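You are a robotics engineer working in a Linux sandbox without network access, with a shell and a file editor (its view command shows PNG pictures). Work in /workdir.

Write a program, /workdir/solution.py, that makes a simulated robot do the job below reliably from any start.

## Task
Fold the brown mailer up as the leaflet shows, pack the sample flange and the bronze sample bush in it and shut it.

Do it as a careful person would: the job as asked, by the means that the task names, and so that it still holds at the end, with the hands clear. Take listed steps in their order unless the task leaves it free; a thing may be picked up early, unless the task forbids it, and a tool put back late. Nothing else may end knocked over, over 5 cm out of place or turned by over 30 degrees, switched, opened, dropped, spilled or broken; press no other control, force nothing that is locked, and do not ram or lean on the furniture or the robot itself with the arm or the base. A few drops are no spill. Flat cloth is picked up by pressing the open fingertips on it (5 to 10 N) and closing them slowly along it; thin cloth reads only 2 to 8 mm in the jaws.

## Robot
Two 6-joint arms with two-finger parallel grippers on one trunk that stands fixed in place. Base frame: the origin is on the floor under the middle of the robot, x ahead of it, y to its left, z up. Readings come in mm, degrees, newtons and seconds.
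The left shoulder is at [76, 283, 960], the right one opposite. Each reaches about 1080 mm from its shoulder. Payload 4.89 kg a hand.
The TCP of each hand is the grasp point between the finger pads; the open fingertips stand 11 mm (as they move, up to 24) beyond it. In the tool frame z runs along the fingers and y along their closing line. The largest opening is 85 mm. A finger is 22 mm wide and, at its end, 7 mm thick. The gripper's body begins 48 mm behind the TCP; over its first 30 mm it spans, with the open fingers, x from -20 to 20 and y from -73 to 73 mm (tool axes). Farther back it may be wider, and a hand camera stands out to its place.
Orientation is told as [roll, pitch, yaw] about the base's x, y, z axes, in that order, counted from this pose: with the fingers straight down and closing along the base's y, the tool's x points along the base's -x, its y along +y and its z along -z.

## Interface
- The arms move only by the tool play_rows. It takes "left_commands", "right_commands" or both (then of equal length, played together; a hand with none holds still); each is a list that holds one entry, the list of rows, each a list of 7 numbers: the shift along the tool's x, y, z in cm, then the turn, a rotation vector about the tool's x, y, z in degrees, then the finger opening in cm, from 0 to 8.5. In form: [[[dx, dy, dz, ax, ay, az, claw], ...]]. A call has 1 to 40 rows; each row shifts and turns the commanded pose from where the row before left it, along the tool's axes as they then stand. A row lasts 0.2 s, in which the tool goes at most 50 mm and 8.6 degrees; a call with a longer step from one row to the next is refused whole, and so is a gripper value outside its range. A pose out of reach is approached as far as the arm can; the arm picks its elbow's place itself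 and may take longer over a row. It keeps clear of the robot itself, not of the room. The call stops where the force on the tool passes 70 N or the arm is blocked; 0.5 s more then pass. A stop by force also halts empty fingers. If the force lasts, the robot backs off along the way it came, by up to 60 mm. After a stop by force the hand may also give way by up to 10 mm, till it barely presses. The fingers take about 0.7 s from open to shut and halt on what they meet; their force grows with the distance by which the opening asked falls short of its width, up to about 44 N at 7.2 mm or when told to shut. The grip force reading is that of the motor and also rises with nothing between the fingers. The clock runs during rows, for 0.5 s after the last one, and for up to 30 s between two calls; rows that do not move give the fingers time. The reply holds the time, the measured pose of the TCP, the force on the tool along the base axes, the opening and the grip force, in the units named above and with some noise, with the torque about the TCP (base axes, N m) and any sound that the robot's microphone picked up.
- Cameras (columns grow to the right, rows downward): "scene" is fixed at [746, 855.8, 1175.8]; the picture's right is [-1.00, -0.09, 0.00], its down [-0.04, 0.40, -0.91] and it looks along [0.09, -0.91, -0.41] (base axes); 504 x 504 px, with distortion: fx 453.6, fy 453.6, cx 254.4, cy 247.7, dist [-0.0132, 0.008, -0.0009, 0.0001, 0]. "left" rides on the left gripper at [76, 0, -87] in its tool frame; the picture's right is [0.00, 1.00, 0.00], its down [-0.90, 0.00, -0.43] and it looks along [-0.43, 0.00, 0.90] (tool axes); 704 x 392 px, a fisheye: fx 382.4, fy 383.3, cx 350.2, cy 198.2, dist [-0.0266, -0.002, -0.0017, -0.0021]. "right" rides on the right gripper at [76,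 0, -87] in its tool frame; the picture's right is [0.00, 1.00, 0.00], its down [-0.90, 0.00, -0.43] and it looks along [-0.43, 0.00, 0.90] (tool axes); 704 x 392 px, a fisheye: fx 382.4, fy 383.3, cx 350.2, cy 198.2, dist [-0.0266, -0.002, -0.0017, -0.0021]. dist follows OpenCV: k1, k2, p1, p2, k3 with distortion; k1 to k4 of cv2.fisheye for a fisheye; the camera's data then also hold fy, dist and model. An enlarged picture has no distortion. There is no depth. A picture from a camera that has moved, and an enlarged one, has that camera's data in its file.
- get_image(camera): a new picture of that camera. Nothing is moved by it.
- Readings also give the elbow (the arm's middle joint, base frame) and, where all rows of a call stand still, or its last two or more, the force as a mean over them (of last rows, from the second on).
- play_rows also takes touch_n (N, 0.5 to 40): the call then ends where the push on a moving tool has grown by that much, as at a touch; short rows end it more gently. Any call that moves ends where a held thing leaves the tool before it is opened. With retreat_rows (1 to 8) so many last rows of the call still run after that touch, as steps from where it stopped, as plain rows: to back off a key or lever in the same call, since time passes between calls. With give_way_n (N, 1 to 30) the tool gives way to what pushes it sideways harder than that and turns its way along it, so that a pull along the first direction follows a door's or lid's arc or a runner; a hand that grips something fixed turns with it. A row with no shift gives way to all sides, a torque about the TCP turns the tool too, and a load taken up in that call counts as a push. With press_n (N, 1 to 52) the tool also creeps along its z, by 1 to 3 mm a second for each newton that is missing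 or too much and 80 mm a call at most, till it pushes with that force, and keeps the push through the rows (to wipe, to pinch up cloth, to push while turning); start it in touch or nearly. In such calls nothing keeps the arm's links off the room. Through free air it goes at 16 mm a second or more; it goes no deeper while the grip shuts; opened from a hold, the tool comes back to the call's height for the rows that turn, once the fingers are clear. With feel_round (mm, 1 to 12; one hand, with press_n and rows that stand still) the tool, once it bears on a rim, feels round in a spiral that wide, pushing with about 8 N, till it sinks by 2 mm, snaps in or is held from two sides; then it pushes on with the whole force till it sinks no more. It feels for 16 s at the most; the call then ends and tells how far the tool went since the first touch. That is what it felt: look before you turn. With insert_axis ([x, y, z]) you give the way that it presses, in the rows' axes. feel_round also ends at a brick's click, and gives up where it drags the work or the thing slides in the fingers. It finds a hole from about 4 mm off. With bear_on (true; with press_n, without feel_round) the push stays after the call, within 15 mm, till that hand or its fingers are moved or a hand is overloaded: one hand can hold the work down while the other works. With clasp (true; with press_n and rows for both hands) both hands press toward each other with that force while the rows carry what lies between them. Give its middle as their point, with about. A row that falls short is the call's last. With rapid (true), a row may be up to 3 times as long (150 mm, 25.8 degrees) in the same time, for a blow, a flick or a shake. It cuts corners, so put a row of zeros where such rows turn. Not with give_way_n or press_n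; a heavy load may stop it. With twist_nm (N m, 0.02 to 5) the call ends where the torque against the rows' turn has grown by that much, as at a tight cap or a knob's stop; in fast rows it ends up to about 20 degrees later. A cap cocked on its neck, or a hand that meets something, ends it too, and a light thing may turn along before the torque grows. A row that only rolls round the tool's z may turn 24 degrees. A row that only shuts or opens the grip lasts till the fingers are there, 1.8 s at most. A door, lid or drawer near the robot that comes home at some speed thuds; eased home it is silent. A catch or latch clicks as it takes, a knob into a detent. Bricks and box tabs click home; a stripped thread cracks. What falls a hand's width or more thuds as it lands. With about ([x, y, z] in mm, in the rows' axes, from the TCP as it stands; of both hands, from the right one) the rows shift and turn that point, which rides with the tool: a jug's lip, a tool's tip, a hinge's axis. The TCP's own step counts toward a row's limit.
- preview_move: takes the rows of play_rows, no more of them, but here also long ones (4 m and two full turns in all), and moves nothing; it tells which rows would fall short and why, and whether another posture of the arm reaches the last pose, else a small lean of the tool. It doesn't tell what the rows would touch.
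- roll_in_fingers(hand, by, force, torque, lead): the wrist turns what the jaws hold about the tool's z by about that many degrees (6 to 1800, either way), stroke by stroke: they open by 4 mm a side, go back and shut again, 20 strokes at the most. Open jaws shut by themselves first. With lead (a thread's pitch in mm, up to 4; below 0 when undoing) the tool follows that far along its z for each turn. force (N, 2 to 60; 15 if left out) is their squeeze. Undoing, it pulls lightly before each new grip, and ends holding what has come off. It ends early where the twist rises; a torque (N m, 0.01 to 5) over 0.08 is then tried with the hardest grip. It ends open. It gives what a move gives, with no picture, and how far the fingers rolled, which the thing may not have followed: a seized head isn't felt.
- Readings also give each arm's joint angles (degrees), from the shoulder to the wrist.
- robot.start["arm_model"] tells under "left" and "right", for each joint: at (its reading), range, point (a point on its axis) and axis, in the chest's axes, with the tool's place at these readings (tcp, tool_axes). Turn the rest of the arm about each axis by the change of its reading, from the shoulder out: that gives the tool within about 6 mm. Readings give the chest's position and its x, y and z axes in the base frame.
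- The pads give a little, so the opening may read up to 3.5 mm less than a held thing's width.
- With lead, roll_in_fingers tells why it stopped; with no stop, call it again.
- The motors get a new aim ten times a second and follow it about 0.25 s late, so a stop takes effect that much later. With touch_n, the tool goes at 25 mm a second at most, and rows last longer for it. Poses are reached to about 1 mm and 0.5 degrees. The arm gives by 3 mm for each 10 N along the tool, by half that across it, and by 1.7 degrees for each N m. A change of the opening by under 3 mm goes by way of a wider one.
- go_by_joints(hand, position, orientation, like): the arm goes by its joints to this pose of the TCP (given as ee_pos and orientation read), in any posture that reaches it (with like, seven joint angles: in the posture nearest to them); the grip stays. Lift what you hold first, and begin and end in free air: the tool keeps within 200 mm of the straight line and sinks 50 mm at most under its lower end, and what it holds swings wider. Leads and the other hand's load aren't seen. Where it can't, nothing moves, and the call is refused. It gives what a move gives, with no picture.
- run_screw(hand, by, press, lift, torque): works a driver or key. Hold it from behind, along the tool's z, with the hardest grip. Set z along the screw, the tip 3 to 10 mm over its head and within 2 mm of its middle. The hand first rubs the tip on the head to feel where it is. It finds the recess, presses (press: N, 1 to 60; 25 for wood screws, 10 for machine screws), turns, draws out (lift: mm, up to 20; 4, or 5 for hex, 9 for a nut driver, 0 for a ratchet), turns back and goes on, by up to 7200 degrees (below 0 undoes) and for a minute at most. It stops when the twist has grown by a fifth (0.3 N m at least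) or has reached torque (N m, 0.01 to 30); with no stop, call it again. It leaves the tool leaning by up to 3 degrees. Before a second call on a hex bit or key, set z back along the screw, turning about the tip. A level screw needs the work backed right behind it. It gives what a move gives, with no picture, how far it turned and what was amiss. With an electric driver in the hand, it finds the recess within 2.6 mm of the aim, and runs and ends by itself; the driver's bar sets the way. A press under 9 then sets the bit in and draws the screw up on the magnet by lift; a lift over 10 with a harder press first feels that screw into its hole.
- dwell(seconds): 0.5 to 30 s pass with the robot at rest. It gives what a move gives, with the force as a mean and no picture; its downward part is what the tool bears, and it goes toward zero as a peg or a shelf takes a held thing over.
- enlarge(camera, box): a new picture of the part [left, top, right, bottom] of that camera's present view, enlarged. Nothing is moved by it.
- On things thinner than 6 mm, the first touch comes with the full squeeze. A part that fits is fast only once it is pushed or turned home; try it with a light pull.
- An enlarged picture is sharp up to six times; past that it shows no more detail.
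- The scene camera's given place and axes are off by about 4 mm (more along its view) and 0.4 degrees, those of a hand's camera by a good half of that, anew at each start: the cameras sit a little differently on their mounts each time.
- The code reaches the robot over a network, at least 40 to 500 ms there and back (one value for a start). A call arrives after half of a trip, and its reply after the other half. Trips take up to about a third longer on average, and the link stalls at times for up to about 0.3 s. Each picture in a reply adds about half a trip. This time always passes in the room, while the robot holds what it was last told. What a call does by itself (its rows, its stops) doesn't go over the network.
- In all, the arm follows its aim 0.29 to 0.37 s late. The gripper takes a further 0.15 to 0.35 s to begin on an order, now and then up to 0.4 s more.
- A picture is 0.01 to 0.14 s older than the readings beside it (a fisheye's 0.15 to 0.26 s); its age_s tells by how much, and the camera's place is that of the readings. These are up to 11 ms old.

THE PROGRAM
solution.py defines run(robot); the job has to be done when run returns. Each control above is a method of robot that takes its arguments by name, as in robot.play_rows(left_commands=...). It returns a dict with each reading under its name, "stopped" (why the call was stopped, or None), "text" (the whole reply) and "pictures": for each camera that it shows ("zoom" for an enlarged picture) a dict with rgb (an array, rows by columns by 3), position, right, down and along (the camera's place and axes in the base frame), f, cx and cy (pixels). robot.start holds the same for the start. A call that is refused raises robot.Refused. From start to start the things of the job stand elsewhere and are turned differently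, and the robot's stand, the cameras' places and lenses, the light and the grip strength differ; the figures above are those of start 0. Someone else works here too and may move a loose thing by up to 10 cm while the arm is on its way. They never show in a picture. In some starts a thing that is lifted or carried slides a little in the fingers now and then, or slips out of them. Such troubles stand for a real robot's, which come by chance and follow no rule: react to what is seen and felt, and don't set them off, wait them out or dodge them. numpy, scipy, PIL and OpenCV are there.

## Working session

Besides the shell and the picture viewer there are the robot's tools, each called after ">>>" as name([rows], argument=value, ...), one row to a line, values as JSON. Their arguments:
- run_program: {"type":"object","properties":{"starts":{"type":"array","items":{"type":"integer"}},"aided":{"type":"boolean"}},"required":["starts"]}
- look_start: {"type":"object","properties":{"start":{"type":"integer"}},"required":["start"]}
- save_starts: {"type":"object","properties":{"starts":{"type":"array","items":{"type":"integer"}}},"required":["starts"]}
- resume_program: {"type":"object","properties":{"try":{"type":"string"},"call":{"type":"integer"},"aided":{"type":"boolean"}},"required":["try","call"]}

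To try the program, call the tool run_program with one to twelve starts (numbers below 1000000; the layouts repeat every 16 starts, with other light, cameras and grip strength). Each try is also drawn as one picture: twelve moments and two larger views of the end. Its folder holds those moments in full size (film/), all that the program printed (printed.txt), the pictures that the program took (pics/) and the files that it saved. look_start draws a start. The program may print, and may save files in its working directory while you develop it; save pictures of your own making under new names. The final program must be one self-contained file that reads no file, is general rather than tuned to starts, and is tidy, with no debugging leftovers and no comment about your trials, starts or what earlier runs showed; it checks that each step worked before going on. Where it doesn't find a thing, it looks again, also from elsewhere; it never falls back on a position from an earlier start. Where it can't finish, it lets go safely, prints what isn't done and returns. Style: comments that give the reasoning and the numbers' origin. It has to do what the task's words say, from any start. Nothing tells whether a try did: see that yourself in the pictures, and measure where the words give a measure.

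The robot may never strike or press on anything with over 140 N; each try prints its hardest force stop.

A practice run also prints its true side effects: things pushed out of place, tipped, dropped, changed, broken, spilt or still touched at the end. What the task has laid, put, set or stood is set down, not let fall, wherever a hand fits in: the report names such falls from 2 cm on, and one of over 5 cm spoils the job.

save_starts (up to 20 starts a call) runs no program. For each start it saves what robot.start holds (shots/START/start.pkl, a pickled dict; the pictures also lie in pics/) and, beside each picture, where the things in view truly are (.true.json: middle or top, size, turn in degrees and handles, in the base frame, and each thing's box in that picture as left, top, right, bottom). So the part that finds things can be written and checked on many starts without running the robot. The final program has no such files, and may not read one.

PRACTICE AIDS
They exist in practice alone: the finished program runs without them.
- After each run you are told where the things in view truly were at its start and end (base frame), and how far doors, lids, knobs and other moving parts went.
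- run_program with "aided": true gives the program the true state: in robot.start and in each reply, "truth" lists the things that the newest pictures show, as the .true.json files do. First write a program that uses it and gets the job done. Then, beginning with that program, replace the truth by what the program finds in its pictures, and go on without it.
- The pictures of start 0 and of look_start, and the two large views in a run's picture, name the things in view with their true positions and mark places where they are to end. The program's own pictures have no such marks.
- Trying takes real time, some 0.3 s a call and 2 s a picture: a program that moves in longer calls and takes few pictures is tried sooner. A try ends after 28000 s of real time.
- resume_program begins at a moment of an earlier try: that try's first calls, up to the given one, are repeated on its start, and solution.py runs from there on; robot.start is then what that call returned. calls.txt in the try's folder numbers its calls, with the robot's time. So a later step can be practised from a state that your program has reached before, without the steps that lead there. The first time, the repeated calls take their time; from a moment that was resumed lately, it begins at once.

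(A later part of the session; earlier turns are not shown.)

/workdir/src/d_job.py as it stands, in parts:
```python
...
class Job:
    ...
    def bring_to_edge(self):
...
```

View /workdir/v/inside.png

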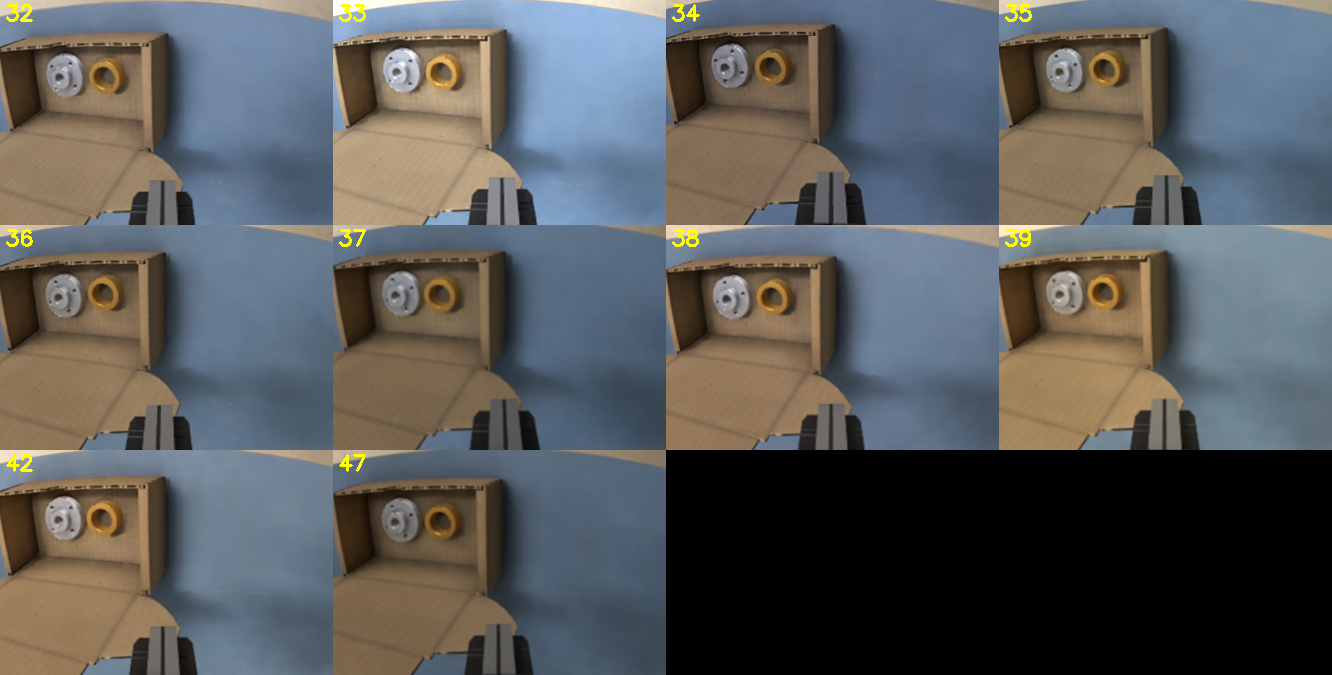

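>>> run_program(starts=[40,41,43,44,45,46,100008,250009,400005,555564,777777,999998])

```text
start 40: the program ran to its end; ended at 613 s after 240 calls; force stops 0; side effects: none; picture: runs/039_start40/film.png
truly, at the start (base frame, mm): brown mailer middle [743.0, 71.0, 741.0], turned -80.0 degrees; sample flange middle [789.0, -343.0, 748.0], turned -136.0 degrees; brown mailer inside top [747.0, 72.0, 743.0], turned -80.0 degrees; bronze sample bush middle [839.0, 340.0, 748.0], turned 48.0 degrees; brown mailer left inner wall middle [711.0, 260.0, 741.0], turned to -0.0 degrees (shut 90.0, open 0.0); brown mailer left wall top middle [716.0, 227.0, 741.0], turned to -0.0 degrees (shut 90.0, open 0.0); brown mailer right front ear middle [682.0, -53.0, 741.0], turned to -0.0 degrees (shut 90.0, open 0.0); brown mailer left outer wall middle [722.0, 194.0, 741.0], turned to -0.0 degrees (shut 90.0, open 0.0); brown mailer left back ear middle [803.0, 196.0, 741.0], turned to 0.0 degrees (shut 90.0, open 0.0); brown mailer left front ear middle [645.0, 169.0, 741.0], turned to -0.0 degrees (shut 90.0, open 0.0); brown mailer right inner wall middle [775.0, -117.0, 741.0], turned to -0.0 degrees (shut 90.0, open 0.0); brown mailer right wall top middle [769.0, -84.0, 741.0], turned to -0.0 degrees (shut 90.0, open 0.0); brown mailer front wall middle [662.0, 58.0, 741.0], turned to 0.0 degrees (shut 90.0, open 0.0); brown mailer right outer wall middle [764.0, -51.0, 741.0], turned to -0.0 degrees (shut 90.0, open 0.0); brown mailer left lid wing middle [886.0, 201.0, 741.0], turned to 0.0 degrees (shut 90.0, open 0.0); brown mailer back wall middle [824.0, 85.0, 741.0], turned to -0.0 degrees (shut 90.0, open 0.0)
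truly, at the end (base frame, mm): brown mailer middle [697.0, 22.0, 741.0], turned -91.0 degrees; brown mailer left wall top middle [699.0, 112.0, 803.0], turned to 86.4 degrees (shut 90.0, open 0.0); brown mailer left outer wall middle [699.0, 115.0, 772.0], turned to 89.6 degrees (shut 90.0, open 0.0); brown mailer left lid wing middle [699.0, 103.0, 779.0], turned to 90.5 degrees (shut 90.0, open 0.0); brown mailer left inner wall middle [698.0, 108.0, 773.0], turned to 92.9 degrees (shut 90.0, open 0.0); brown mailer right wall top middle [695.0, -69.0, 802.0], turned to 92.4 degrees (shut 90.0, open 0.0); brown mailer lid middle [697.0, 22.0, 802.0], turned to 89.7 degrees (shut 90.0, open 0.0); brown mailer right outer wall middle [695.0, -72.0, 772.0], turned to 89.6 degrees (shut 90.0, open 0.0); brown mailer right lid wing middle [696.0, -61.0, 779.0], turned to 89.1 degrees (shut 90.0, open 0.0); brown mailer right inner wall middle [695.0, -65.0, 773.0], turned to 86.9 degrees (shut 90.0, open 0.0); brown mailer tuck flap middle [648.0, 23.0, 774.0], turned to 89.9 degrees (shut 90.0, open 0.0); brown mailer front wall middle [645.0, 23.0, 772.0], turned to 89.1 degrees (shut 90.0, open 0.0); brown mailer back wall middle [748.0, 21.0, 772.0], turned to 91.3 degrees (shut 90.0, open 0.0); leaflet middle [1095.0, -33.0, 873.0], turned -108.0 degrees
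truly, parts that move: brown mailer left inner wall turns from 90 (shut) to 0 (open) degrees: -0 at the start, -0 to 110.5 on the way, 92.9 at the end; brown mailer left wall top turns from 90 (shut) to 0 (open) degrees: -0 at the start, -0.2 to 92.4 on the way, 86.4 at the end; brown mailer right front ear turns from 90 (shut) to 0 (open) degrees: -0 at the start, -41.3 to 157.4 on the way, 89.4 at the end; brown mailer left outer wall turns from 90 (shut) to 0 (open) degrees: -0 at the start, -0 to 90.5 on the way, 89.6 at the end; brown mailer left back ear turns from 90 (shut) to 0 (open) degrees: 0 at the start, -22 to 162.1 on the way, 89.5 at the end; brown mailer left front ear turns from 90 (shut) to 0 (open) degrees: -0 at the start, -41.3 to 161 on the way, 89.4 at the end; brown mailer right inner wall turns from 90 (shut) to 0 (open) degrees: -0 at the start, -0 to 99.8 on the way, 86.9 at the end; brown mailer right wall top turns from 90 (shut) to 0 (open) degrees: -0 at the start, -0.1 to 99.1 on the way, 92.4 at the end
The mailer is folded, packed and shut.

start 41: the program ran to its end; ended at 687 s after 266 calls; force stops 0; side effects: none; picture: runs/039_start41/film.png
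truly, at the start (base frame, mm): brown mailer middle [768.0, 57.0, 741.0], turned -107.0 degrees; sample flange middle [727.0, -208.0, 748.0], turned -35.0 degrees; brown mailer inside top [771.0, 56.0, 743.0], turned -107.0 degrees; bronze sample bush middle [890.0, 346.0, 748.0], turned 170.0 degrees; brown mailer right inner wall middle [710.0, -125.0, 741.0], turned to -0.0 degrees (shut 90.0, open 0.0); brown mailer left front ear middle [725.0, 189.0, 741.0], turned to -0.0 degrees (shut 90.0, open 0.0); brown mailer left inner wall middle [825.0, 239.0, 741.0], turned to -0.0 degrees (shut 90.0, open 0.0); brown mailer right front ear middle [657.0, -26.0, 741.0], turned to -0.0 degrees (shut 90.0, open 0.0); brown mailer right wall top middle [720.0, -93.0, 741.0], turned to -0.0 degrees (shut 90.0, open 0.0); brown mailer left wall top middle [815.0, 208.0, 741.0], turned to -0.0 degrees (shut 90.0, open 0.0); brown mailer right outer wall middle [731.0, -61.0, 741.0], turned to -0.0 degrees (shut 90.0, open 0.0); brown mailer left outer wall middle [805.0, 176.0, 741.0], turned to -0.0 degrees (shut 90.0, open 0.0)
truly, at the end (base frame, mm): brown mailer left wall top middle [752.0, 110.0, 803.0], turned to 89.4 degrees (shut 90.0, open 0.0); brown mailer left outer wall middle [752.0, 113.0, 772.0], turned to 89.5 degrees (shut 90.0, open 0.0); brown mailer left lid wing middle [752.0, 101.0, 780.0], turned to 91.4 degrees (shut 90.0, open 0.0); brown mailer right wall top middle [748.0, -70.0, 802.0], turned to 91.8 degrees (shut 90.0, open 0.0); brown mailer lid middle [750.0, 20.0, 802.0], turned to 89.2 degrees (shut 90.0, open 0.0); brown mailer right outer wall middle [748.0, -74.0, 772.0], turned to 89.6 degrees (shut 90.0, open 0.0); brown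 mailer right lid wing middle [749.0, -62.0, 780.0], turned to 89.9 degrees (shut 90.0, open 0.0); brown mailer right inner wall middle [748.0, -67.0, 773.0], turned to 87.6 degrees (shut 90.0, open 0.0); brown mailer tuck flap middle [701.0, 21.0, 775.0], turned to 90.5 degrees (shut 90.0, open 0.0); brown mailer front wall middle [698.0, 21.0, 772.0], turned to 89.1 degrees (shut 90.0, open 0.0); brown mailer back wall middle [801.0, 19.0, 772.0], turned to 91.3 degrees (shut 90.0, open 0.0)
truly, parts that move: brown mailer right inner wall turns from 90 (shut) to 0 (open) degrees: -0 at the start, -0 to 110.5 on the way, 87.6 at the end; brown mailer left front ear turns from 90 (shut) to 0 (open) degrees: -0 at the start, -42.3 to 159.3 on the way, 89.4 at the end; brown mailer left inner wall turns from 90 (shut) to 0 (open) degrees: -0 at the start, -0 to 110.9 on the way, 90 at the end; brown mailer right front ear turns from 90 (shut) to 0 (open) degrees: -0 at the start, -42.3 to 158.7 on the way, 89.4 at the end; brown mailer right wall top turns from 90 (shut) to 0 (open) degrees: -0 at the start, -0.2 to 99.1 on the way, 91.8 at the end; brown mailer left wall top turns from 90 (shut) to 0 (open) degrees: -0 at the start, -0.2 to 98.3 on the way, 89.4 at the end; brown mailer right outer wall turns from 90 (shut) to 0 (open) degrees: -0 at the start, -0.1 to 90.4 on the way, 89.6 at the end; brown mailer left outer wall turns from 90 (shut) to 0 (open) degrees: -0 at the start, -0 to 90.4 on the way, 89.5 at the end
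The mailer is folded, packed and shut.

start 43: the program ran to its end; ended at 29 s after 16 calls; force stops 0; side effects: none; picture: runs/039_start43/film.png
truly, at the start (base frame, mm): brown mailer middle [740.0, -12.0, 741.0], turned -88.0 degrees; sample flange middle [878.0, -214.0, 748.0], turned -1.0 degrees; brown mailer inside top [744.0, -12.0, 743.0], turned -88.0 degrees; bronze sample bush middle [758.0, 258.0, 748.0], turned 38.0 degrees; brown mailer right inner wall middle [748.0, -203.0, 741.0], turned to -0.0 degrees (shut 90.0, open 0.0); brown mailer right front ear middle [664.0, -128.0, 741.0], turned to -0.0 degrees (shut 90.0, open 0.0); brown mailer right wall top middle [746.0, -170.0, 741.0], turned to -0.0 degrees (shut 90.0, open 0.0); brown mailer right outer wall middle [745.0, -136.0, 741.0], turned to -0.0 degrees (shut 90.0, open 0.0); brown mailer left inner wall middle [733.0, 178.0, 741.0], turned to -0.0 degrees (shut 90.0, open 0.0); brown mailer left wall top middle [734.0, 145.0, 741.0], turned to -0.0 degrees (shut 90.0, open 0.0); brown mailer left front ear middle [656.0, 97.0, 741.0], turned to -0.0 degrees (shut 90.0, open 0.0); brown mailer left outer wall middle [736.0, 112.0, 741.0], turned to -0.0 degrees (shut 90.0, open 0.0); brown mailer right back ear middle [825.0, -122.0, 741.0], turned to 0.0 degrees (shut 90.0, open 0.0); brown mailer front wall middle [659.0, -15.0, 741.0], turned to 0.0 degrees (shut 90.0, open 0.0); brown mailer left back ear middle [817.0, 103.0, 741.0], turned to 0.0 degrees (shut 90.0, open 0.0)
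truly, at the end (base frame, mm): brown mailer middle [740.0, -12.0, 741.0], turned -88.0 degrees; sample flange middle [833.0, -314.0, 748.0], turned -1.0 degrees; brown mailer inside top [744.0, -12.0, 743.0], turned -88.0 degrees; bronze sample bush middle [758.0, 258.0, 748.0], turned 38.0 degrees; brown mailer right inner wall middle [748.0, -203.0, 741.0], turned to -0.0 degrees (shut 90.0, open 0.0); brown mailer right wall top middle [746.0, -170.0, 741.0], turned to -0.0 degrees (shut 90.0, open 0.0); brown mailer right outer wall middle [745.0, -136.0, 741.0], turned to -0.0 degrees (shut 90.0, open 0.0); brown mailer right back ear middle [825.0, -122.0, 741.0], turned to 0.0 degrees (shut 90.0, open 0.0); brown mailer right lid wing middle [907.0, -110.0, 741.0], turned to 0.0 degrees (shut 90.0, open 0.0); brown mailer right front ear middle [664.0, -128.0, 741.0], turned to -0.0 degrees (shut 90.0, open 0.0); brown mailer back wall middle [822.0, -9.0, 741.0], turned to -0.0 degrees (shut 90.0, open 0.0); brown mailer lid middle [903.0, -6.0, 741.0], turned to -0.0 degrees (shut 90.0, open 0.0); brown mailer front wall middle [659.0, -15.0, 741.0], turned to 0.0 degrees (shut 90.0, open 0.0); brown mailer tuck flap middle [979.0, -3.0, 741.0], turned to -0.0 degrees (shut 90.0, open 0.0)
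truly, parts that move: brown mailer right inner wall turns from 90 (shut) to 0 (open) degrees: -0 at the start, -0 to -0 on the way, -0 at the end; brown mailer right front ear turns from 90 (shut) to 0 (open) degrees: -0 at the start, -0 to -0 on the way, -0 at the end; brown mailer right wall top turns from 90 (shut) to 0 (open) degrees: -0 at the start, -0 to -0 on the way, -0 at the end; brown mailer right outer wall turns from 90 (shut) to 0 (open) degrees: -0 at the start, -0 to -0 on the way, -0 at the end; brown mailer left inner wall turns from 90 (shut) to 0 (open) degrees: -0 at the start, -0 to -0 on the way, -0 at the end; brown mailer left wall top turns from 90 (shut) to 0 (open) degrees: -0 at the start, -0 to -0 on the way, -0 at the end; brown mailer left front ear turns from 90 (shut) to 0 (open) degrees: -0 at the start, -0 to -0 on the way, -0 at the end; brown mailer left outer wall turns from 90 (shut) to 0 (open) degrees: -0 at the start, -0 to -0 on the way, -0 at the end
Stopped: row 1 steps farther than a row can; nothing moved. Not done: raising the front and back wall, locking the sides, packing the parts, shutting the lid.

start 44: the program ran to its end; ended at 659 s after 269 calls; force stops 0; side effects: none; picture: runs/039_start44/film.png
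truly, at the start (base frame, mm): brown mailer middle [765.0, 79.0, 741.0], turned -63.0 degrees; sample flange middle [876.0, -173.0, 748.0], turned 160.0 degrees; brown mailer inside top [768.0, 81.0, 743.0], turned -63.0 degrees; bronze sample bush middle [837.0, 289.0, 748.0], turned 83.0 degrees; brown mailer left inner wall middle [678.0, 249.0, 741.0], turned to -0.0 degrees (shut 90.0, open 0.0); brown mailer left wall top middle [693.0, 220.0, 741.0], turned to -0.0 degrees (shut 90.0, open 0.0); brown mailer left front ear middle [642.0, 143.0, 741.0], turned to -0.0 degrees (shut 90.0, open 0.0); brown mailer left outer wall middle [708.0, 190.0, 741.0], turned to -0.0 degrees (shut 90.0, open 0.0); brown mailer left back ear middle [785.0, 216.0, 741.0], turned to 0.0 degrees (shut 90.0, open 0.0); brown mailer right front ear middle [744.0, -58.0, 741.0], turned to -0.0 degrees (shut 90.0, open 0.0); brown mailer front wall middle [692.0, 42.0, 741.0], turned to 0.0 degrees (shut 90.0, open 0.0); brown mailer left lid wing middle [862.0, 246.0, 741.0], turned to 0.0 degrees (shut 90.0, open 0.0); brown mailer back wall middle [838.0, 116.0, 741.0], turned to -0.0 degrees (shut 90.0, open 0.0); brown mailer right wall top middle [836.0, -62.0, 741.0], turned to -0.0 degrees (shut 90.0, open 0.0); brown mailer right outer wall middle [821.0, -32.0, 741.0], turned to -0.0 degrees (shut 90.0, open 0.0); brown mailer right inner wall middle [851.0, -91.0, 741.0], turned to -0.0 degrees (shut 90.0, open 0.0)
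truly, at the end (base frame, mm): brown mailer middle [698.0, 17.0, 741.0], turned -90.0 degrees; brown mailer left wall top middle [698.0, 107.0, 803.0], turned to 89.5 degrees (shut 90.0, open 0.0); brown mailer left outer wall middle [698.0, 110.0, 772.0], turned to 89.5 degrees (shut 90.0, open 0.0); brown mailer left lid wing middle [699.0, 99.0, 778.0], turned to 89.9 degrees (shut 90.0, open 0.0); brown mailer left inner wall middle [698.0, 103.0, 773.0], turned to 89.8 degrees (shut 90.0, open 0.0); brown mailer right wall top middle [697.0, -73.0, 802.0], turned to 92.1 degrees (shut 90.0, open 0.0); brown mailer lid middle [698.0, 17.0, 800.0], turned to 91.1 degrees (shut 90.0, open 0.0); brown mailer right outer wall middle [697.0, -77.0, 772.0], turned to 89.6 degrees (shut 90.0, open 0.0); brown mailer right lid wing middle [698.0, -65.0, 778.0], turned to 89.5 degrees (shut 90.0, open 0.0); brown mailer right inner wall middle [697.0, -70.0, 773.0], turned to 87.2 degrees (shut 90.0, open 0.0); brown mailer front wall middle [646.0, 17.0, 772.0], turned to 89.1 degrees (shut 90.0, open 0.0); brown mailer back wall middle [748.0, 17.0, 772.0], turned to 91.3 degrees (shut 90.0, open 0.0); leaflet middle [1107.0, -106.0, 873.0], turned -104.0 degrees
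truly, parts that move: brown mailer left inner wall turns from 90 (shut) to 0 (open) degrees: -0 at the start, -0 to 109.3 on the way, 89.8 at the end; brown mailer left wall top turns from 90 (shut) to 0 (open) degrees: -0 at the start, -0.2 to 95 on the way, 89.5 at the end; brown mailer left front ear turns from 90 (shut) to 0 (open) degrees: -0 at the start, -68 to 165 on the way, 89.4 at the end; brown mailer left outer wall turns from 90 (shut) to 0 (open) degrees: -0 at the start, -0 to 90.4 on the way, 89.5 at the end; brown mailer left back ear turns from 90 (shut) to 0 (open) degrees: 0 at the start, -26.3 to 159.1 on the way, 89.5 at the end; brown mailer right front ear turns from 90 (shut) to 0 (open) degrees: -0 at the start, -68 to 163.9 on the way, 89.4 at the end; brown mailer front wall turns from 90 (shut) to 0 (open) degrees: 0 at the start, -3.8 to 157.9 on the way, 89.1 at the end; brown mailer left lid wing turns from 90 (shut) to 0 (open) degrees: 0 at the start, 0 to 156.4 on the way, 89.9 at the end
The mailer is folded, packed and shut.

start 45: the program ran to its end; ended at 593 s after 278 calls; force stops 0; side effects: none; picture: runs/039_start45/film.png
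truly, at the start (base frame, mm): brown mailer middle [734.0, -41.0, 741.0], turned -95.0 degrees; sample flange middle [846.0, -283.0, 748.0], turned -155.0 degrees; brown mailer inside top [738.0, -41.0, 743.0], turned -95.0 degrees; bronze sample bush middle [701.0, 286.0, 748.0], turned 4.0 degrees; brown mailer left front ear middle [664.0, 78.0, 741.0], turned to -0.0 degrees (shut 90.0, open 0.0); brown mailer right front ear middle [644.0, -146.0, 741.0], turned to -0.0 degrees (shut 90.0, open 0.0); brown mailer left inner wall middle [751.0, 149.0, 741.0], turned to -0.0 degrees (shut 90.0, open 0.0); brown mailer right inner wall middle [718.0, -231.0, 741.0], turned to -0.0 degrees (shut 90.0, open 0.0); brown mailer left wall top middle [748.0, 117.0, 741.0], turned to -0.0 degrees (shut 90.0, open 0.0); brown mailer right wall top middle [720.0, -198.0, 741.0], turned to -0.0 degrees (shut 90.0, open 0.0); brown mailer right outer wall middle [723.0, -164.0, 741.0], turned to -0.0 degrees (shut 90.0, open 0.0); brown mailer left outer wall middle [745.0, 83.0, 741.0], turned to -0.0 degrees (shut 90.0, open 0.0); brown mailer front wall middle [653.0, -34.0, 741.0], turned to 0.0 degrees (shut 90.0, open 0.0)
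truly, at the end (base frame, mm): brown mailer left wall top middle [701.0, 110.0, 803.0], turned to 87.9 degrees (shut 90.0, open 0.0); brown mailer left outer wall middle [701.0, 114.0, 772.0], turned to 89.5 degrees (shut 90.0, open 0.0); brown mailer left lid wing middle [702.0, 102.0, 778.0], turned to 90.2 degrees (shut 90.0, open 0.0); brown mailer left inner wall middle [701.0, 106.0, 773.0], turned to 91.4 degrees (shut 90.0, open 0.0); brown mailer right wall top middle [696.0, -70.0, 802.0], turned to 91.8 degrees (shut 90.0, open 0.0); brown mailer right outer wall middle [695.0, -73.0, 772.0], turned to 89.6 degrees (shut 90.0, open 0.0); brown mailer lid middle [699.0, 20.0, 800.0], turned to 91.4 degrees (shut 90.0, open 0.0); brown mailer right lid wing middle [697.0, -61.0, 778.0], turned to 92.0 degrees (shut 90.0, open 0.0); brown mailer right inner wall middle [696.0, -66.0, 773.0], turned to 87.6 degrees (shut 90.0, open 0.0); brown mailer front wall middle [646.0, 22.0, 772.0], turned to 89.2 degrees (shut 90.0, open 0.0); brown mailer back wall middle [749.0, 19.0, 772.0], turned to 91.2 degrees (shut 90.0, open 0.0); leaflet middle [1148.0, -118.0, 873.0], turned -104.0 degrees
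truly, parts that move: brown mailer left front ear turns from 90 (shut) to 0 (open) degrees: -0 at the start, -35.2 to 158.4 on the way, 89.4 at the end; brown mailer right front ear turns from 90 (shut) to 0 (open) degrees: -0 at the start, -35.2 to 160 on the way, 89.4 at the end; brown mailer left inner wall turns from 90 (shut) to 0 (open) degrees: -0 at the start, -0 to 111.2 on the way, 91.4 at the end; brown mailer right inner wall turns from 90 (shut) to 0 (open) degrees: -0 at the start, -0 to 100 on the way, 87.6 at the end; brown mailer left wall top turns from 90 (shut) to 0 (open) degrees: -0 at the start, -0.2 to 94.1 on the way, 87.9 at the end; brown mailer right wall top turns from 90 (shut) to 0 (open) degrees: -0 at the start, -0.2 to 99 on the way, 91.8 at the end; brown mailer right outer wall turns from 90 (shut) to 0 (open) degrees: -0 at the start, -0.1 to 90.4 on the way, 89.6 at the end; brown mailer left outer wall turns from 90 (shut) to 0 (open) degrees: -0 at the start, -0.1 to 90.5 on the way, 89.5 at the end
The mailer is folded, packed and shut.

start 46: the program ran to its end; ended at 634 s after 268 calls; force stops 0; side effects: none; picture: runs/039_start46/film.png
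truly, at the start (base frame, mm): brown mailer middle [721.0, -29.0, 741.0], turned -92.0 degrees; sample flange middle [894.0, -216.0, 748.0], turned -111.0 degrees; brown mailer inside top [725.0, -29.0, 743.0], turned -92.0 degrees; bronze sample bush middle [902.0, 212.0, 748.0], turned 129.0 degrees; brown mailer right inner wall middle [713.0, -219.0, 741.0], turned to -0.0 degrees (shut 90.0, open 0.0); brown mailer right wall top middle [715.0, -186.0, 741.0], turned to -0.0 degrees (shut 90.0, open 0.0); brown mailer right front ear middle [636.0, -138.0, 741.0], turned to -0.0 degrees (shut 90.0, open 0.0); brown mailer right outer wall middle [716.0, -153.0, 741.0], turned to -0.0 degrees (shut 90.0, open 0.0); brown mailer right back ear middle [797.0, -144.0, 741.0], turned to 0.0 degrees (shut 90.0, open 0.0); brown mailer front wall middle [639.0, -26.0, 741.0], turned to 0.0 degrees (shut 90.0, open 0.0); brown mailer right lid wing middle [879.0, -139.0, 741.0], turned to 0.0 degrees (shut 90.0, open 0.0); brown mailer back wall middle [803.0, -32.0, 741.0], turned to -0.0 degrees (shut 90.0, open 0.0); brown mailer lid middle [883.0, -35.0, 741.0], turned to -0.0 degrees (shut 90.0, open 0.0); brown mailer left front ear middle [644.0, 87.0, 741.0], turned to -0.0 degrees (shut 90.0, open 0.0); brown mailer left outer wall middle [725.0, 95.0, 741.0], turned to -0.0 degrees (shut 90.0, open 0.0)
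truly, at the end (base frame, mm): brown mailer left wall top middle [698.0, 109.0, 803.0], turned to 89.7 degrees (shut 90.0, open 0.0); brown mailer left outer wall middle [698.0, 112.0, 772.0], turned to 89.5 degrees (shut 90.0, open 0.0); brown mailer left lid wing middle [699.0, 100.0, 779.0], turned to 92.1 degrees (shut 90.0, open 0.0); brown mailer left inner wall middle [698.0, 105.0, 773.0], turned to 89.6 degrees (shut 90.0, open 0.0); brown mailer right wall top middle [696.0, -72.0, 802.0], turned to 91.3 degrees (shut 90.0, open 0.0); brown mailer lid middle [697.0, 19.0, 801.0], turned to 90.6 degrees (shut 90.0, open 0.0); brown mailer right outer wall middle [696.0, -75.0, 772.0], turned to 89.5 degrees (shut 90.0, open 0.0); brown mailer right lid wing middle [697.0, -64.0, 779.0], turned to 89.0 degrees (shut 90.0, open 0.0); brown mailer right inner wall middle [696.0, -68.0, 773.0], turned to 88.0 degrees (shut 90.0, open 0.0); brown mailer tuck flap middle [648.0, 19.0, 772.0], turned to 89.0 degrees (shut 90.0, open 0.0); brown mailer front wall middle [645.0, 19.0, 772.0], turned to 89.1 degrees (shut 90.0, open 0.0); brown mailer back wall middle [748.0, 18.0, 772.0], turned to 91.3 degrees (shut 90.0, open 0.0)
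truly, parts that move: brown mailer right inner wall turns from 90 (shut) to 0 (open) degrees: -0 at the start, -0 to 110.2 on the way, 88 at the end; brown mailer right wall top turns from 90 (shut) to 0 (open) degrees: -0 at the start, -0.2 to 98.2 on the way, 91.3 at the end; brown mailer right front ear turns from 90 (shut) to 0 (open) degrees: -0 at the start, -32.4 to 163.8 on the way, 89.4 at the end; brown mailer right outer wall turns from 90 (shut) to 0 (open) degrees: -0 at the start, -0.1 to 90.4 on the way, 89.5 at the end; brown mailer right back ear turns from 90 (shut) to 0 (open) degrees: 0 at the start, -26.9 to 154.8 on the way, 89.5 at the end; brown mailer front wall turns from 90 (shut) to 0 (open) degrees: 0 at the start, -5.1 to 148.2 on the way, 89.1 at the end; brown mailer right lid wing turns from 90 (shut) to 0 (open) degrees: 0 at the start, 0 to 152.3 on the way, 89 at the end; brown mailer back wall turns from 90 (shut) to 0 (open) degrees: -0 at the start, -2.8 to 146.1 on the way, 91.3 at the end
The mailer is folded, packed and shut.

start 100008: the program ran to its end; ended at 611 s after 270 calls; force stops 0; side effects: none; picture: runs/039_start100008/film.png
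truly, at the start (base frame, mm): brown mailer middle [743.0, 71.0, 741.0], turned -80.0 degrees; sample flange middle [789.0, -343.0, 748.0], turned -136.0 degrees; brown mailer inside top [747.0, 72.0, 743.0], turned -80.0 degrees; bronze sample bush middle [839.0, 340.0, 748.0], turned 48.0 degrees; brown mailer left inner wall middle [711.0, 260.0, 741.0], turned to -0.0 degrees (shut 90.0, open 0.0); brown mailer left wall top middle [716.0, 227.0, 741.0], turned to -0.0 degrees (shut 90.0, open 0.0); brown mailer left outer wall middle [722.0, 194.0, 741.0], turned to -0.0 degrees (shut 90.0, open 0.0); brown mailer left front ear middle [645.0, 169.0, 741.0], turned to -0.0 degrees (shut 90.0, open 0.0); brown mailer right front ear middle [682.0, -53.0, 741.0], turned to -0.0 degrees (shut 90.0, open 0.0); brown mailer left back ear middle [803.0, 196.0, 741.0], turned to 0.0 degrees (shut 90.0, open 0.0); brown mailer right inner wall middle [775.0, -117.0, 741.0], turned to -0.0 degrees (shut 90.0, open 0.0); brown mailer right wall top middle [769.0, -84.0, 741.0], turned to -0.0 degrees (shut 90.0, open 0.0); brown mailer right outer wall middle [764.0, -51.0, 741.0], turned to -0.0 degrees (shut 90.0, open 0.0); brown mailer front wall middle [662.0, 58.0, 741.0], turned to 0.0 degrees (shut 90.0, open 0.0); brown mailer left lid wing middle [886.0, 201.0, 741.0], turned to 0.0 degrees (shut 90.0, open 0.0); brown mailer back wall middle [824.0, 85.0, 741.0], turned to -0.0 degrees (shut 90.0, open 0.0)
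truly, at the end (base frame, mm): brown mailer left wall top middle [699.0, 137.0, 803.0], turned to 86.7 degrees (shut 90.0, open 0.0); brown mailer left outer wall middle [699.0, 141.0, 772.0], turned to 89.6 degrees (shut 90.0, open 0.0); brown mailer left lid wing middle [700.0, 128.0, 778.0], turned to 92.1 degrees (shut 90.0, open 0.0); brown mailer left inner wall middle [699.0, 133.0, 773.0], turned to 92.6 degrees (shut 90.0, open 0.0); brown mailer right wall top middle [698.0, -43.0, 802.0], turned to 92.9 degrees (shut 90.0, open 0.0); brown mailer lid middle [699.0, 47.0, 800.0], turned to 91.4 degrees (shut 90.0, open 0.0); brown mailer right outer wall middle [698.0, -46.0, 772.0], turned to 89.6 degrees (shut 90.0, open 0.0); brown mailer right lid wing middle [699.0, -35.0, 778.0], turned to 91.0 degrees (shut 90.0, open 0.0); brown mailer right inner wall middle [698.0, -39.0, 773.0], turned to 86.5 degrees (shut 90.0, open 0.0); brown mailer front wall middle [646.0, 47.0, 772.0], turned to 89.2 degrees (shut 90.0, open 0.0); brown mailer back wall middle [749.0, 47.0, 772.0], turned to 91.2 degrees (shut 90.0, open 0.0); leaflet middle [1095.0, -33.0, 873.0], turned -108.0 degrees
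truly, parts that move: brown mailer left inner wall turns from 90 (shut) to 0 (open) degrees: -0 at the start, -0 to 110.4 on the way, 92.6 at the end; brown mailer left wall top turns from 90 (shut) to 0 (open) degrees: -0 at the start, -0.2 to 93.5 on the way, 86.7 at the end; brown mailer left outer wall turns from 90 (shut) to 0 (open) degrees: -0 at the start, -0 to 90.4 on the way, 89.6 at the end; brown mailer left front ear turns from 90 (shut) to 0 (open) degrees: -0 at the start, -66.8 to 158.8 on the way, 89.4 at the end; brown mailer right front ear turns from 90 (shut) to 0 (open) degrees: -0 at the start, -66.8 to 157.1 on the way, 89.4 at the end; brown mailer left back ear turns from 90 (shut) to 0 (open) degrees: 0 at the start, -24.3 to 156.7 on the way, 89.5 at the end; brown mailer right inner wall turns from 90 (shut) to 0 (open) degrees: -0 at the start, -0 to 110.1 on the way, 86.5 at the end; brown mailer right wall top turns from 90 (shut) to 0 (open) degrees: -0 at the start, -0.2 to 99.3 on the way, 92.9 at the end
The mailer is folded, packed and shut.

start 250009: the program ran to its end; ended at 623 s after 265 calls; force stops 0; side effects: none; picture: runs/039_start250009/film.png
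truly, at the start (base frame, mm): brown mailer middle [768.0, 57.0, 741.0], turned -107.0 degrees; sample flange middle [727.0, -208.0, 748.0], turned -35.0 degrees; brown mailer inside top [771.0, 56.0, 743.0], turned -107.0 degrees; bronze sample bush middle [890.0, 346.0, 748.0], turned 170.0 degrees; brown mailer right inner wall middle [710.0, -125.0, 741.0], turned to -0.0 degrees (shut 90.0, open 0.0); brown mailer right front ear middle [657.0, -26.0, 741.0], turned to -0.0 degrees (shut 90.0, open 0.0); brown mailer left front ear middle [725.0, 189.0, 741.0], turned to -0.0 degrees (shut 90.0, open 0.0); brown mailer left inner wall middle [825.0, 239.0, 741.0], turned to -0.0 degrees (shut 90.0, open 0.0); brown mailer right wall top middle [720.0, -93.0, 741.0], turned to -0.0 degrees (shut 90.0, open 0.0); brown mailer left wall top middle [815.0, 208.0, 741.0], turned to -0.0 degrees (shut 90.0, open 0.0); brown mailer right outer wall middle [731.0, -61.0, 741.0], turned to -0.0 degrees (shut 90.0, open 0.0); brown mailer left outer wall middle [805.0, 176.0, 741.0], turned to -0.0 degrees (shut 90.0, open 0.0); brown mailer right back ear middle [811.0, -74.0, 741.0], turned to 0.0 degrees (shut 90.0, open 0.0); brown mailer front wall middle [690.0, 82.0, 741.0], turned to 0.0 degrees (shut 90.0, open 0.0); brown mailer left back ear middle [878.0, 141.0, 741.0], turned to 0.0 degrees (shut 90.0, open 0.0); brown mailer right lid wing middle [891.0, -91.0, 741.0], turned to 0.0 degrees (shut 90.0, open 0.0)
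truly, at the end (base frame, mm): brown mailer middle [747.0, 20.0, 741.0], turned -91.0 degrees; brown mailer left wall top middle [749.0, 110.0, 803.0], turned to 87.6 degrees (shut 90.0, open 0.0); brown mailer left outer wall middle [749.0, 113.0, 772.0], turned to 89.5 degrees (shut 90.0, open 0.0); brown mailer left lid wing middle [750.0, 100.0, 778.0], turned to 92.9 degrees (shut 90.0, open 0.0); brown mailer left inner wall middle [749.0, 106.0, 773.0], turned to 91.7 degrees (shut 90.0, open 0.0); brown mailer right wall top middle [746.0, -71.0, 802.0], turned to 91.9 degrees (shut 90.0, open 0.0); brown mailer lid middle [748.0, 20.0, 801.0], turned to 90.9 degrees (shut 90.0, open 0.0); brown mailer right outer wall middle [746.0, -74.0, 772.0], turned to 89.6 degrees (shut 90.0, open 0.0); brown mailer right lid wing middle [747.0, -62.0, 778.0], turned to 90.4 degrees (shut 90.0, open 0.0); brown mailer right inner wall middle [746.0, -67.0, 773.0], turned to 87.4 degrees (shut 90.0, open 0.0); brown mailer tuck flap middle [699.0, 20.0, 772.0], turned to 88.7 degrees (shut 90.0, open 0.0); brown mailer front wall middle [696.0, 21.0, 772.0], turned to 89.1 degrees (shut 90.0, open 0.0); brown mailer back wall middle [798.0, 19.0, 772.0], turned to 91.2 degrees (shut 90.0, open 0.0)
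truly, parts that move: brown mailer right inner wall turns from 90 (shut) to 0 (open) degrees: -0 at the start, -0 to 110.1 on the way, 87.4 at the end; brown mailer right front ear turns from 90 (shut) to 0 (open) degrees: -0 at the start, -27.9 to 160.4 on the way, 89.5 at the end; brown mailer left front ear turns from 90 (shut) to 0 (open) degrees: -0 at the start, -27.9 to 159.9 on the way, 89.5 at the end; brown mailer left inner wall turns from 90 (shut) to 0 (open) degrees: -0 at the start, -0.1 to 110.3 on the way, 91.7 at the end; brown mailer right wall top turns from 90 (shut) to 0 (open) degrees: -0 at the start, -0.2 to 99 on the way, 91.9 at the end; brown mailer left wall top turns from 90 (shut) to 0 (open) degrees: -0 at the start, -0.2 to 94.3 on the way, 87.6 at the end; brown mailer right outer wall turns from 90 (shut) to 0 (open) degrees: -0 at the start, -0.1 to 90.5 on the way, 89.6 at the end; brown mailer left outer wall turns from 90 (shut) to 0 (open) degrees: -0 at the start, -0 to 90.5 on the way, 89.5 at the end
The mailer is folded, packed and shut.

start 400005: the program ran to its end; ended at 795 s after 295 calls; force stops 0; side effects: none; picture: runs/039_start400005/film.png
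truly, at the start (base frame, mm): brown mailer middle [826.0, 95.0, 741.0], turned 135.0 degrees; sample flange middle [800.0, -218.0, 748.0], turned -106.0 degrees; brown mailer inside top [823.0, 92.0, 743.0], turned 135.0 degrees; bronze sample bush middle [869.0, 371.0, 748.0], turned -82.0 degrees; brown mailer left lid wing middle [783.0, -93.0, 741.0], turned to 0.0 degrees (shut 90.0, open 0.0); brown mailer tuck flap middle [655.0, -73.0, 741.0], turned to -0.0 degrees (shut 90.0, open 0.0); brown mailer lid middle [710.0, -19.0, 741.0], turned to -0.0 degrees (shut 90.0, open 0.0); brown mailer right inner wall middle [692.0, 231.0, 741.0], turned to -0.0 degrees (shut 90.0, open 0.0); brown mailer left back ear middle [847.0, -42.0, 741.0], turned to 0.0 degrees (shut 90.0, open 0.0); brown mailer right wall top middle [715.0, 208.0, 741.0], turned to -0.0 degrees (shut 90.0, open 0.0); brown mailer right outer wall middle [739.0, 183.0, 741.0], turned to -0.0 degrees (shut 90.0, open 0.0); brown mailer back wall middle [767.0, 37.0, 741.0], turned to -0.0 degrees (shut 90.0, open 0.0); brown mailer right back ear middle [689.0, 119.0, 741.0], turned to 0.0 degrees (shut 90.0, open 0.0); brown mailer right lid wing middle [637.0, 55.0, 741.0], turned to 0.0 degrees (shut 90.0, open 0.0); brown mailer right front ear middle [804.0, 232.0, 741.0], turned to -0.0 degrees (shut 90.0, open 0.0); brown mailer left outer wall middle [913.0, 7.0, 741.0], turned to -0.0 degrees (shut 90.0, open 0.0)
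truly, at the end (base frame, mm): brown mailer left wall top middle [700.0, 110.0, 802.0], turned to 91.3 degrees (shut 90.0, open 0.0); brown mailer left outer wall middle [700.0, 114.0, 772.0], turned to 89.5 degrees (shut 90.0, open 0.0); brown mailer left lid wing middle [701.0, 101.0, 778.0], turned to 91.9 degrees (shut 90.0, open 0.0); brown mailer left inner wall middle [700.0, 107.0, 773.0], turned to 88.0 degrees (shut 90.0, open 0.0); brown mailer right wall top middle [698.0, -70.0, 802.0], turned to 91.8 degrees (shut 90.0, open 0.0); brown mailer lid middle [699.0, 20.0, 800.0], turned to 91.1 degrees (shut 90.0, open 0.0); brown mailer right outer wall middle [698.0, -73.0, 772.0], turned to 89.6 degrees (shut 90.0, open 0.0); brown mailer right lid wing middle [699.0, -62.0, 778.0], turned to 90.3 degrees (shut 90.0, open 0.0); brown mailer right inner wall middle [698.0, -66.0, 773.0], turned to 87.5 degrees (shut 90.0, open 0.0); brown mailer front wall middle [647.0, 21.0, 772.0], turned to 89.1 degrees (shut 90.0, open 0.0); brown mailer back wall middle [750.0, 19.0, 772.0], turned to 91.2 degrees (shut 90.0, open 0.0)
truly, parts that move: brown mailer left lid wing turns from 90 (shut) to 0 (open) degrees: 0 at the start, 0 to 159.3 on the way, 91.9 at the end; brown mailer tuck flap turns from 90 (shut) to 0 (open) degrees: -0 at the start, -0 to 122.1 on the way, 88.5 at the end; brown mailer lid turns from 90 (shut) to 0 (open) degrees: -0 at the start, -5 to 91.1 on the way, 91.1 at the end; brown mailer right inner wall turns from 90 (shut) to 0 (open) degrees: -0 at the start, -0 to 110.3 on the way, 87.5 at the end; brown mailer left back ear turns from 90 (shut) to 0 (open) degrees: 0 at the start, -27.9 to 159.6 on the way, 89.5 at the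 end; brown mailer right wall top turns from 90 (shut) to 0 (open) degrees: -0 at the start, -0.2 to 99 on the way, 91.8 at the end; brown mailer right outer wall turns from 90 (shut) to 0 (open) degrees: -0 at the start, -0.1 to 90.4 on the way, 89.6 at the end; brown mailer back wall turns from 90 (shut) to 0 (open) degrees: -0 at the start, -2.2 to 146.7 on the way, 91.2 at the end
The mailer is folded, packed and shut.

start 555564: the program ran to its end; ended at 673 s after 287 calls; force stops 0; side effects: none; picture: runs/039_start555564/film.png
truly, at the start (base frame, mm): brown mailer middle [765.0, 79.0, 741.0], turned -63.0 degrees; sample flange middle [876.0, -173.0, 748.0], turned 160.0 degrees; brown mailer inside top [768.0, 81.0, 743.0], turned -63.0 degrees; bronze sample bush middle [837.0, 289.0, 748.0], turned 83.0 degrees; brown mailer left inner wall middle [678.0, 249.0, 741.0], turned to -0.0 degrees (shut 90.0, open 0.0); brown mailer left wall top middle [693.0, 220.0, 741.0], turned to -0.0 degrees (shut 90.0, open 0.0); brown mailer left front ear middle [642.0, 143.0, 741.0], turned to -0.0 degrees (shut 90.0, open 0.0); brown mailer left outer wall middle [708.0, 190.0, 741.0], turned to -0.0 degrees (shut 90.0, open 0.0); brown mailer right front ear middle [744.0, -58.0, 741.0], turned to -0.0 degrees (shut 90.0, open 0.0); brown mailer front wall middle [692.0, 42.0, 741.0], turned to 0.0 degrees (shut 90.0, open 0.0); brown mailer left back ear middle [785.0, 216.0, 741.0], turned to 0.0 degrees (shut 90.0, open 0.0)
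truly, at the end (base frame, mm): brown mailer middle [698.0, 17.0, 741.0], turned -89.0 degrees; brown mailer left wall top middle [697.0, 107.0, 803.0], turned to 86.8 degrees (shut 90.0, open 0.0); brown mailer left outer wall middle [697.0, 111.0, 772.0], turned to 89.6 degrees (shut 90.0, open 0.0); brown mailer left lid wing middle [698.0, 99.0, 779.0], turned to 91.6 degrees (shut 90.0, open 0.0); brown mailer left inner wall middle [697.0, 104.0, 773.0], turned to 92.6 degrees (shut 90.0, open 0.0); brown mailer right wall top middle [699.0, -73.0, 802.0], turned to 92.3 degrees (shut 90.0, open 0.0); brown mailer lid middle [698.0, 17.0, 801.0], turned to 90.6 degrees (shut 90.0, open 0.0); brown mailer right outer wall middle [699.0, -76.0, 772.0], turned to 89.6 degrees (shut 90.0, open 0.0); brown mailer right lid wing middle [700.0, -65.0, 779.0], turned to 89.0 degrees (shut 90.0, open 0.0); brown mailer right inner wall middle [699.0, -69.0, 773.0], turned to 87.0 degrees (shut 90.0, open 0.0); brown mailer tuck flap middle [649.0, 17.0, 772.0], turned to 89.0 degrees (shut 90.0, open 0.0); brown mailer front wall middle [646.0, 16.0, 772.0], turned to 89.1 degrees (shut 90.0, open 0.0); brown mailer back wall middle [748.0, 18.0, 772.0], turned to 91.2 degrees (shut 90.0, open 0.0); leaflet middle [1107.0, -106.0, 873.0], turned -104.0 degrees
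truly, parts that move: brown mailer left inner wall turns from 90 (shut) to 0 (open) degrees: -0 at the start, -0 to 110.1 on the way, 92.6 at the end; brown mailer left wall top turns from 90 (shut) to 0 (open) degrees: -0 at the start, -0.2 to 93.2 on the way, 86.8 at the end; brown mailer left front ear turns from 90 (shut) to 0 (open) degrees: -0 at the start, -43.7 to 158.8 on the way, 89.4 at the end; brown mailer left outer wall turns from 90 (shut) to 0 (open) degrees: -0 at the start, -0 to 90.5 on the way, 89.6 at the end; brown mailer right front ear turns from 90 (shut) to 0 (open) degrees: -0 at the start, -43.7 to 157.5 on the way, 89.4 at the end; brown mailer front wall turns from 90 (shut) to 0 (open) degrees: 0 at the start, -3.9 to 151 on the way, 89.1 at the end; brown mailer left back ear turns from 90 (shut) to 0 (open) degrees: 0 at the start, -23 to 158.3 on the way, 89.5 at the end; brown mailer back wall turns from 90 (shut) to 0 (open) degrees: -0 at the start, -1.7 to 144.8 on the way, 91.2 at the end
The mailer is folded, packed and shut.

start 777777: the program ran to its end; ended at 609 s after 260 calls; force stops 0; side effects: none; picture: runs/039_start777777/film.png
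truly, at the start (base frame, mm): brown mailer middle [750.0, 114.0, 741.0], turned -102.0 degrees; sample flange middle [683.0, -199.0, 748.0], turned -5.0 degrees; brown mailer inside top [754.0, 113.0, 743.0], turned -102.0 degrees; bronze sample bush middle [1001.0, 375.0, 748.0], turned -41.0 degrees; brown mailer left front ear middle [695.0, 241.0, 741.0], turned to -0.0 degrees (shut 90.0, open 0.0); brown mailer left inner wall middle [790.0, 300.0, 741.0], turned to -0.0 degrees (shut 90.0, open 0.0); brown mailer left wall top middle [783.0, 268.0, 741.0], turned to -0.0 degrees (shut 90.0, open 0.0); brown mailer left outer wall middle [776.0, 235.0, 741.0], turned to -0.0 degrees (shut 90.0, open 0.0); brown mailer front wall middle [670.0, 131.0, 741.0], turned to 0.0 degrees (shut 90.0, open 0.0); brown mailer left back ear middle [852.0, 206.0, 741.0], turned to 0.0 degrees (shut 90.0, open 0.0); brown mailer right inner wall middle [709.0, -73.0, 741.0], turned to -0.0 degrees (shut 90.0, open 0.0); brown mailer right wall top middle [716.0, -41.0, 741.0], turned to -0.0 degrees (shut 90.0, open 0.0); brown mailer right front ear middle [647.0, 21.0, 741.0], turned to -0.0 degrees (shut 90.0, open 0.0); brown mailer right outer wall middle [723.0, -7.0, 741.0], turned to -0.0 degrees (shut 90.0, open 0.0); brown mailer back wall middle [830.0, 96.0, 741.0], turned to -0.0 degrees (shut 90.0, open 0.0); brown mailer right back ear middle [804.0, -13.0, 741.0], turned to 0.0 degrees (shut 90.0, open 0.0)
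truly, at the end (base frame, mm): brown mailer middle [699.0, 19.0, 741.0], turned -91.0 degrees; brown mailer left wall top middle [700.0, 109.0, 803.0], turned to 89.6 degrees (shut 90.0, open 0.0); brown mailer left outer wall middle [700.0, 112.0, 772.0], turned to 89.5 degrees (shut 90.0, open 0.0); brown mailer left lid wing middle [701.0, 100.0, 778.0], turned to 92.0 degrees (shut 90.0, open 0.0); brown mailer left inner wall middle [700.0, 105.0, 773.0], turned to 89.7 degrees (shut 90.0, open 0.0); brown mailer right wall top middle [698.0, -71.0, 802.0], turned to 92.7 degrees (shut 90.0, open 0.0); brown mailer lid middle [699.0, 19.0, 800.0], turned to 91.3 degrees (shut 90.0, open 0.0); brown mailer right outer wall middle [698.0, -75.0, 772.0], turned to 89.6 degrees (shut 90.0, open 0.0); brown mailer right lid wing middle [699.0, -63.0, 778.0], turned to 89.8 degrees (shut 90.0, open 0.0); brown mailer right inner wall middle [698.0, -68.0, 773.0], turned to 86.7 degrees (shut 90.0, open 0.0); brown mailer front wall middle [647.0, 20.0, 772.0], turned to 89.2 degrees (shut 90.0, open 0.0); brown mailer back wall middle [750.0, 18.0, 772.0], turned to 91.2 degrees (shut 90.0, open 0.0); leaflet middle [1136.0, -22.0, 873.0], turned -103.0 degrees
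truly, parts that move: brown mailer left front ear turns from 90 (shut) to 0 (open) degrees: -0 at the start, -67.7 to 161.5 on the way, 89.4 at the end; brown mailer left inner wall turns from 90 (shut) to 0 (open) degrees: -0 at the start, -0 to 111 on the way, 89.7 at the end; brown mailer left wall top turns from 90 (shut) to 0 (open) degrees: -0 at the start, -0.2 to 95.5 on the way, 89.6 at the end; brown mailer left outer wall turns from 90 (shut) to 0 (open) degrees: -0 at the start, -0 to 90.5 on the way, 89.5 at the end; brown mailer front wall turns from 90 (shut) to 0 (open) degrees: 0 at the start, -4.3 to 158 on the way, 89.2 at the end; brown mailer left back ear turns from 90 (shut) to 0 (open) degrees: 0 at the start, -27 to 163.4 on the way, 89.5 at the end; brown mailer right inner wall turns from 90 (shut) to 0 (open) degrees: -0 at the start, -0 to 110.1 on the way, 86.7 at the end; brown mailer right wall top turns from 90 (shut) to 0 (open) degrees: -0 at the start, -0.2 to 98.3 on the way, 92.7 at the end
The mailer is folded, packed and shut.

start 999998: the program ran to its end; ended at 739 s after 277 calls; force stops 0; side effects: none; picture: runs/039_start999998/film.png
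truly, at the start (base frame, mm): brown mailer middle [721.0, -28.0, 741.0], turned -92.0 degrees; sample flange middle [894.0, -216.0, 748.0], turned -111.0 degrees; brown mailer inside top [725.0, -29.0, 743.0], turned -92.0 degrees; bronze sample bush middle [902.0, 213.0, 748.0], turned 129.0 degrees; brown mailer left inner wall middle [728.0, 162.0, 741.0], turned to -0.0 degrees (shut 90.0, open 0.0); brown mailer left wall top middle [726.0, 129.0, 741.0], turned to -0.0 degrees (shut 90.0, open 0.0); brown mailer left outer wall middle [725.0, 96.0, 741.0], turned to -0.0 degrees (shut 90.0, open 0.0); brown mailer left front ear middle [644.0, 87.0, 741.0], turned to -0.0 degrees (shut 90.0, open 0.0); brown mailer left back ear middle [805.0, 81.0, 741.0], turned to 0.0 degrees (shut 90.0, open 0.0); brown mailer right inner wall middle [714.0, -219.0, 741.0], turned to -0.0 degrees (shut 90.0, open 0.0); brown mailer right wall top middle [715.0, -186.0, 741.0], turned to -0.0 degrees (shut 90.0, open 0.0); brown mailer right outer wall middle [716.0, -152.0, 741.0], turned to -0.0 degrees (shut 90.0, open 0.0); brown mailer left lid wing middle [887.0, 70.0, 741.0], turned to 0.0 degrees (shut 90.0, open 0.0); brown mailer right front ear middle [636.0, -138.0, 741.0], turned to -0.0 degrees (shut 90.0, open 0.0); brown mailer front wall middle [639.0, -25.0, 741.0], turned to 0.0 degrees (shut 90.0, open 0.0); brown mailer right back ear middle [797.0, -144.0, 741.0], turned to 0.0 degrees (shut 90.0, open 0.0)
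truly, at the end (base frame, mm): brown mailer left wall top middle [701.0, 113.0, 803.0], turned to 90.1 degrees (shut 90.0, open 0.0); brown mailer left outer wall middle [701.0, 116.0, 772.0], turned to 89.5 degrees (shut 90.0, open 0.0); brown mailer left lid wing middle [702.0, 103.0, 778.0], turned to 92.2 degrees (shut 90.0, open 0.0); brown mailer left inner wall middle [700.0, 109.0, 773.0], turned to 89.2 degrees (shut 90.0, open 0.0); brown mailer right wall top middle [695.0, -68.0, 802.0], turned to 92.4 degrees (shut 90.0, open 0.0); brown mailer lid middle [698.0, 22.0, 800.0], turned to 91.2 degrees (shut 90.0, open 0.0); brown mailer right outer wall middle [695.0, -71.0, 772.0], turned to 89.6 degrees (shut 90.0, open 0.0); brown mailer right lid wing middle [697.0, -59.0, 778.0], turned to 92.0 degrees (shut 90.0, open 0.0); brown mailer right inner wall middle [695.0, -64.0, 773.0], turned to 86.9 degrees (shut 90.0, open 0.0); brown mailer front wall middle [646.0, 24.0, 772.0], turned to 89.2 degrees (shut 90.0, open 0.0); brown mailer back wall middle [749.0, 21.0, 772.0], turned to 91.2 degrees (shut 90.0, open 0.0)
truly, parts that move: brown mailer left inner wall turns from 90 (shut) to 0 (open) degrees: -0 at the start, -0 to 111.3 on the way, 89.2 at the end; brown mailer left wall top turns from 90 (shut) to 0 (open) degrees: -0 at the start, -0.2 to 97.7 on the way, 90.1 at the end; brown mailer left outer wall turns from 90 (shut) to 0 (open) degrees: -0 at the start, -0.1 to 90.5 on the way, 89.5 at the end; brown mailer left front ear turns from 90 (shut) to 0 (open) degrees: -0 at the start, -27.9 to 159.2 on the way, 89.4 at the end; brown mailer left back ear turns from 90 (shut) to 0 (open) degrees: 0 at the start, -27.9 to 160.9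 on the way, 89.5 at the end; brown mailer right inner wall turns from 90 (shut) to 0 (open) degrees: -0 at the start, -0 to 99.5 on the way, 86.9 at the end; brown mailer right wall top turns from 90 (shut) to 0 (open) degrees: -0 at the start, -0.2 to 98.9 on the way, 92.4 at the end; brown mailer right outer wall turns from 90 (shut) to 0 (open) degrees: -0 at the start, -0.1 to 90.5 on the way, 89.6 at the end
The mailer is folded, packed and shut.
```

```bash
cd /workdir && cat runs/039_start43/calls.txt; cat > x.py <<'EOF'
def dev(robot):
    j=Job(robot); j.bring_to_edge()
EOF
./B x.py; grep -h "held thing" runs/03[1-4]*/log.txt | awk '{print $2}' | cut -d: -f1 | sort | uniq -c
```

```text
1 2.2 s play_rows
2 2.7 s get_image
3 3.3 s get_image
4 8.3 s play_rows
5 8.8 s get_image
6 11.3 s play_rows
7 13.3 s play_rows
8 15.5 s play_rows
9 16.8 s play_rows
10 19.2 s play_rows
11 20.3 s play_rows
12 22.9 s play_rows
13 24.2 s play_rows
14 27.8 s play_rows
15 29.2 s play_rows
1309 solution.py
     30 lock_side
      1 move_part
```

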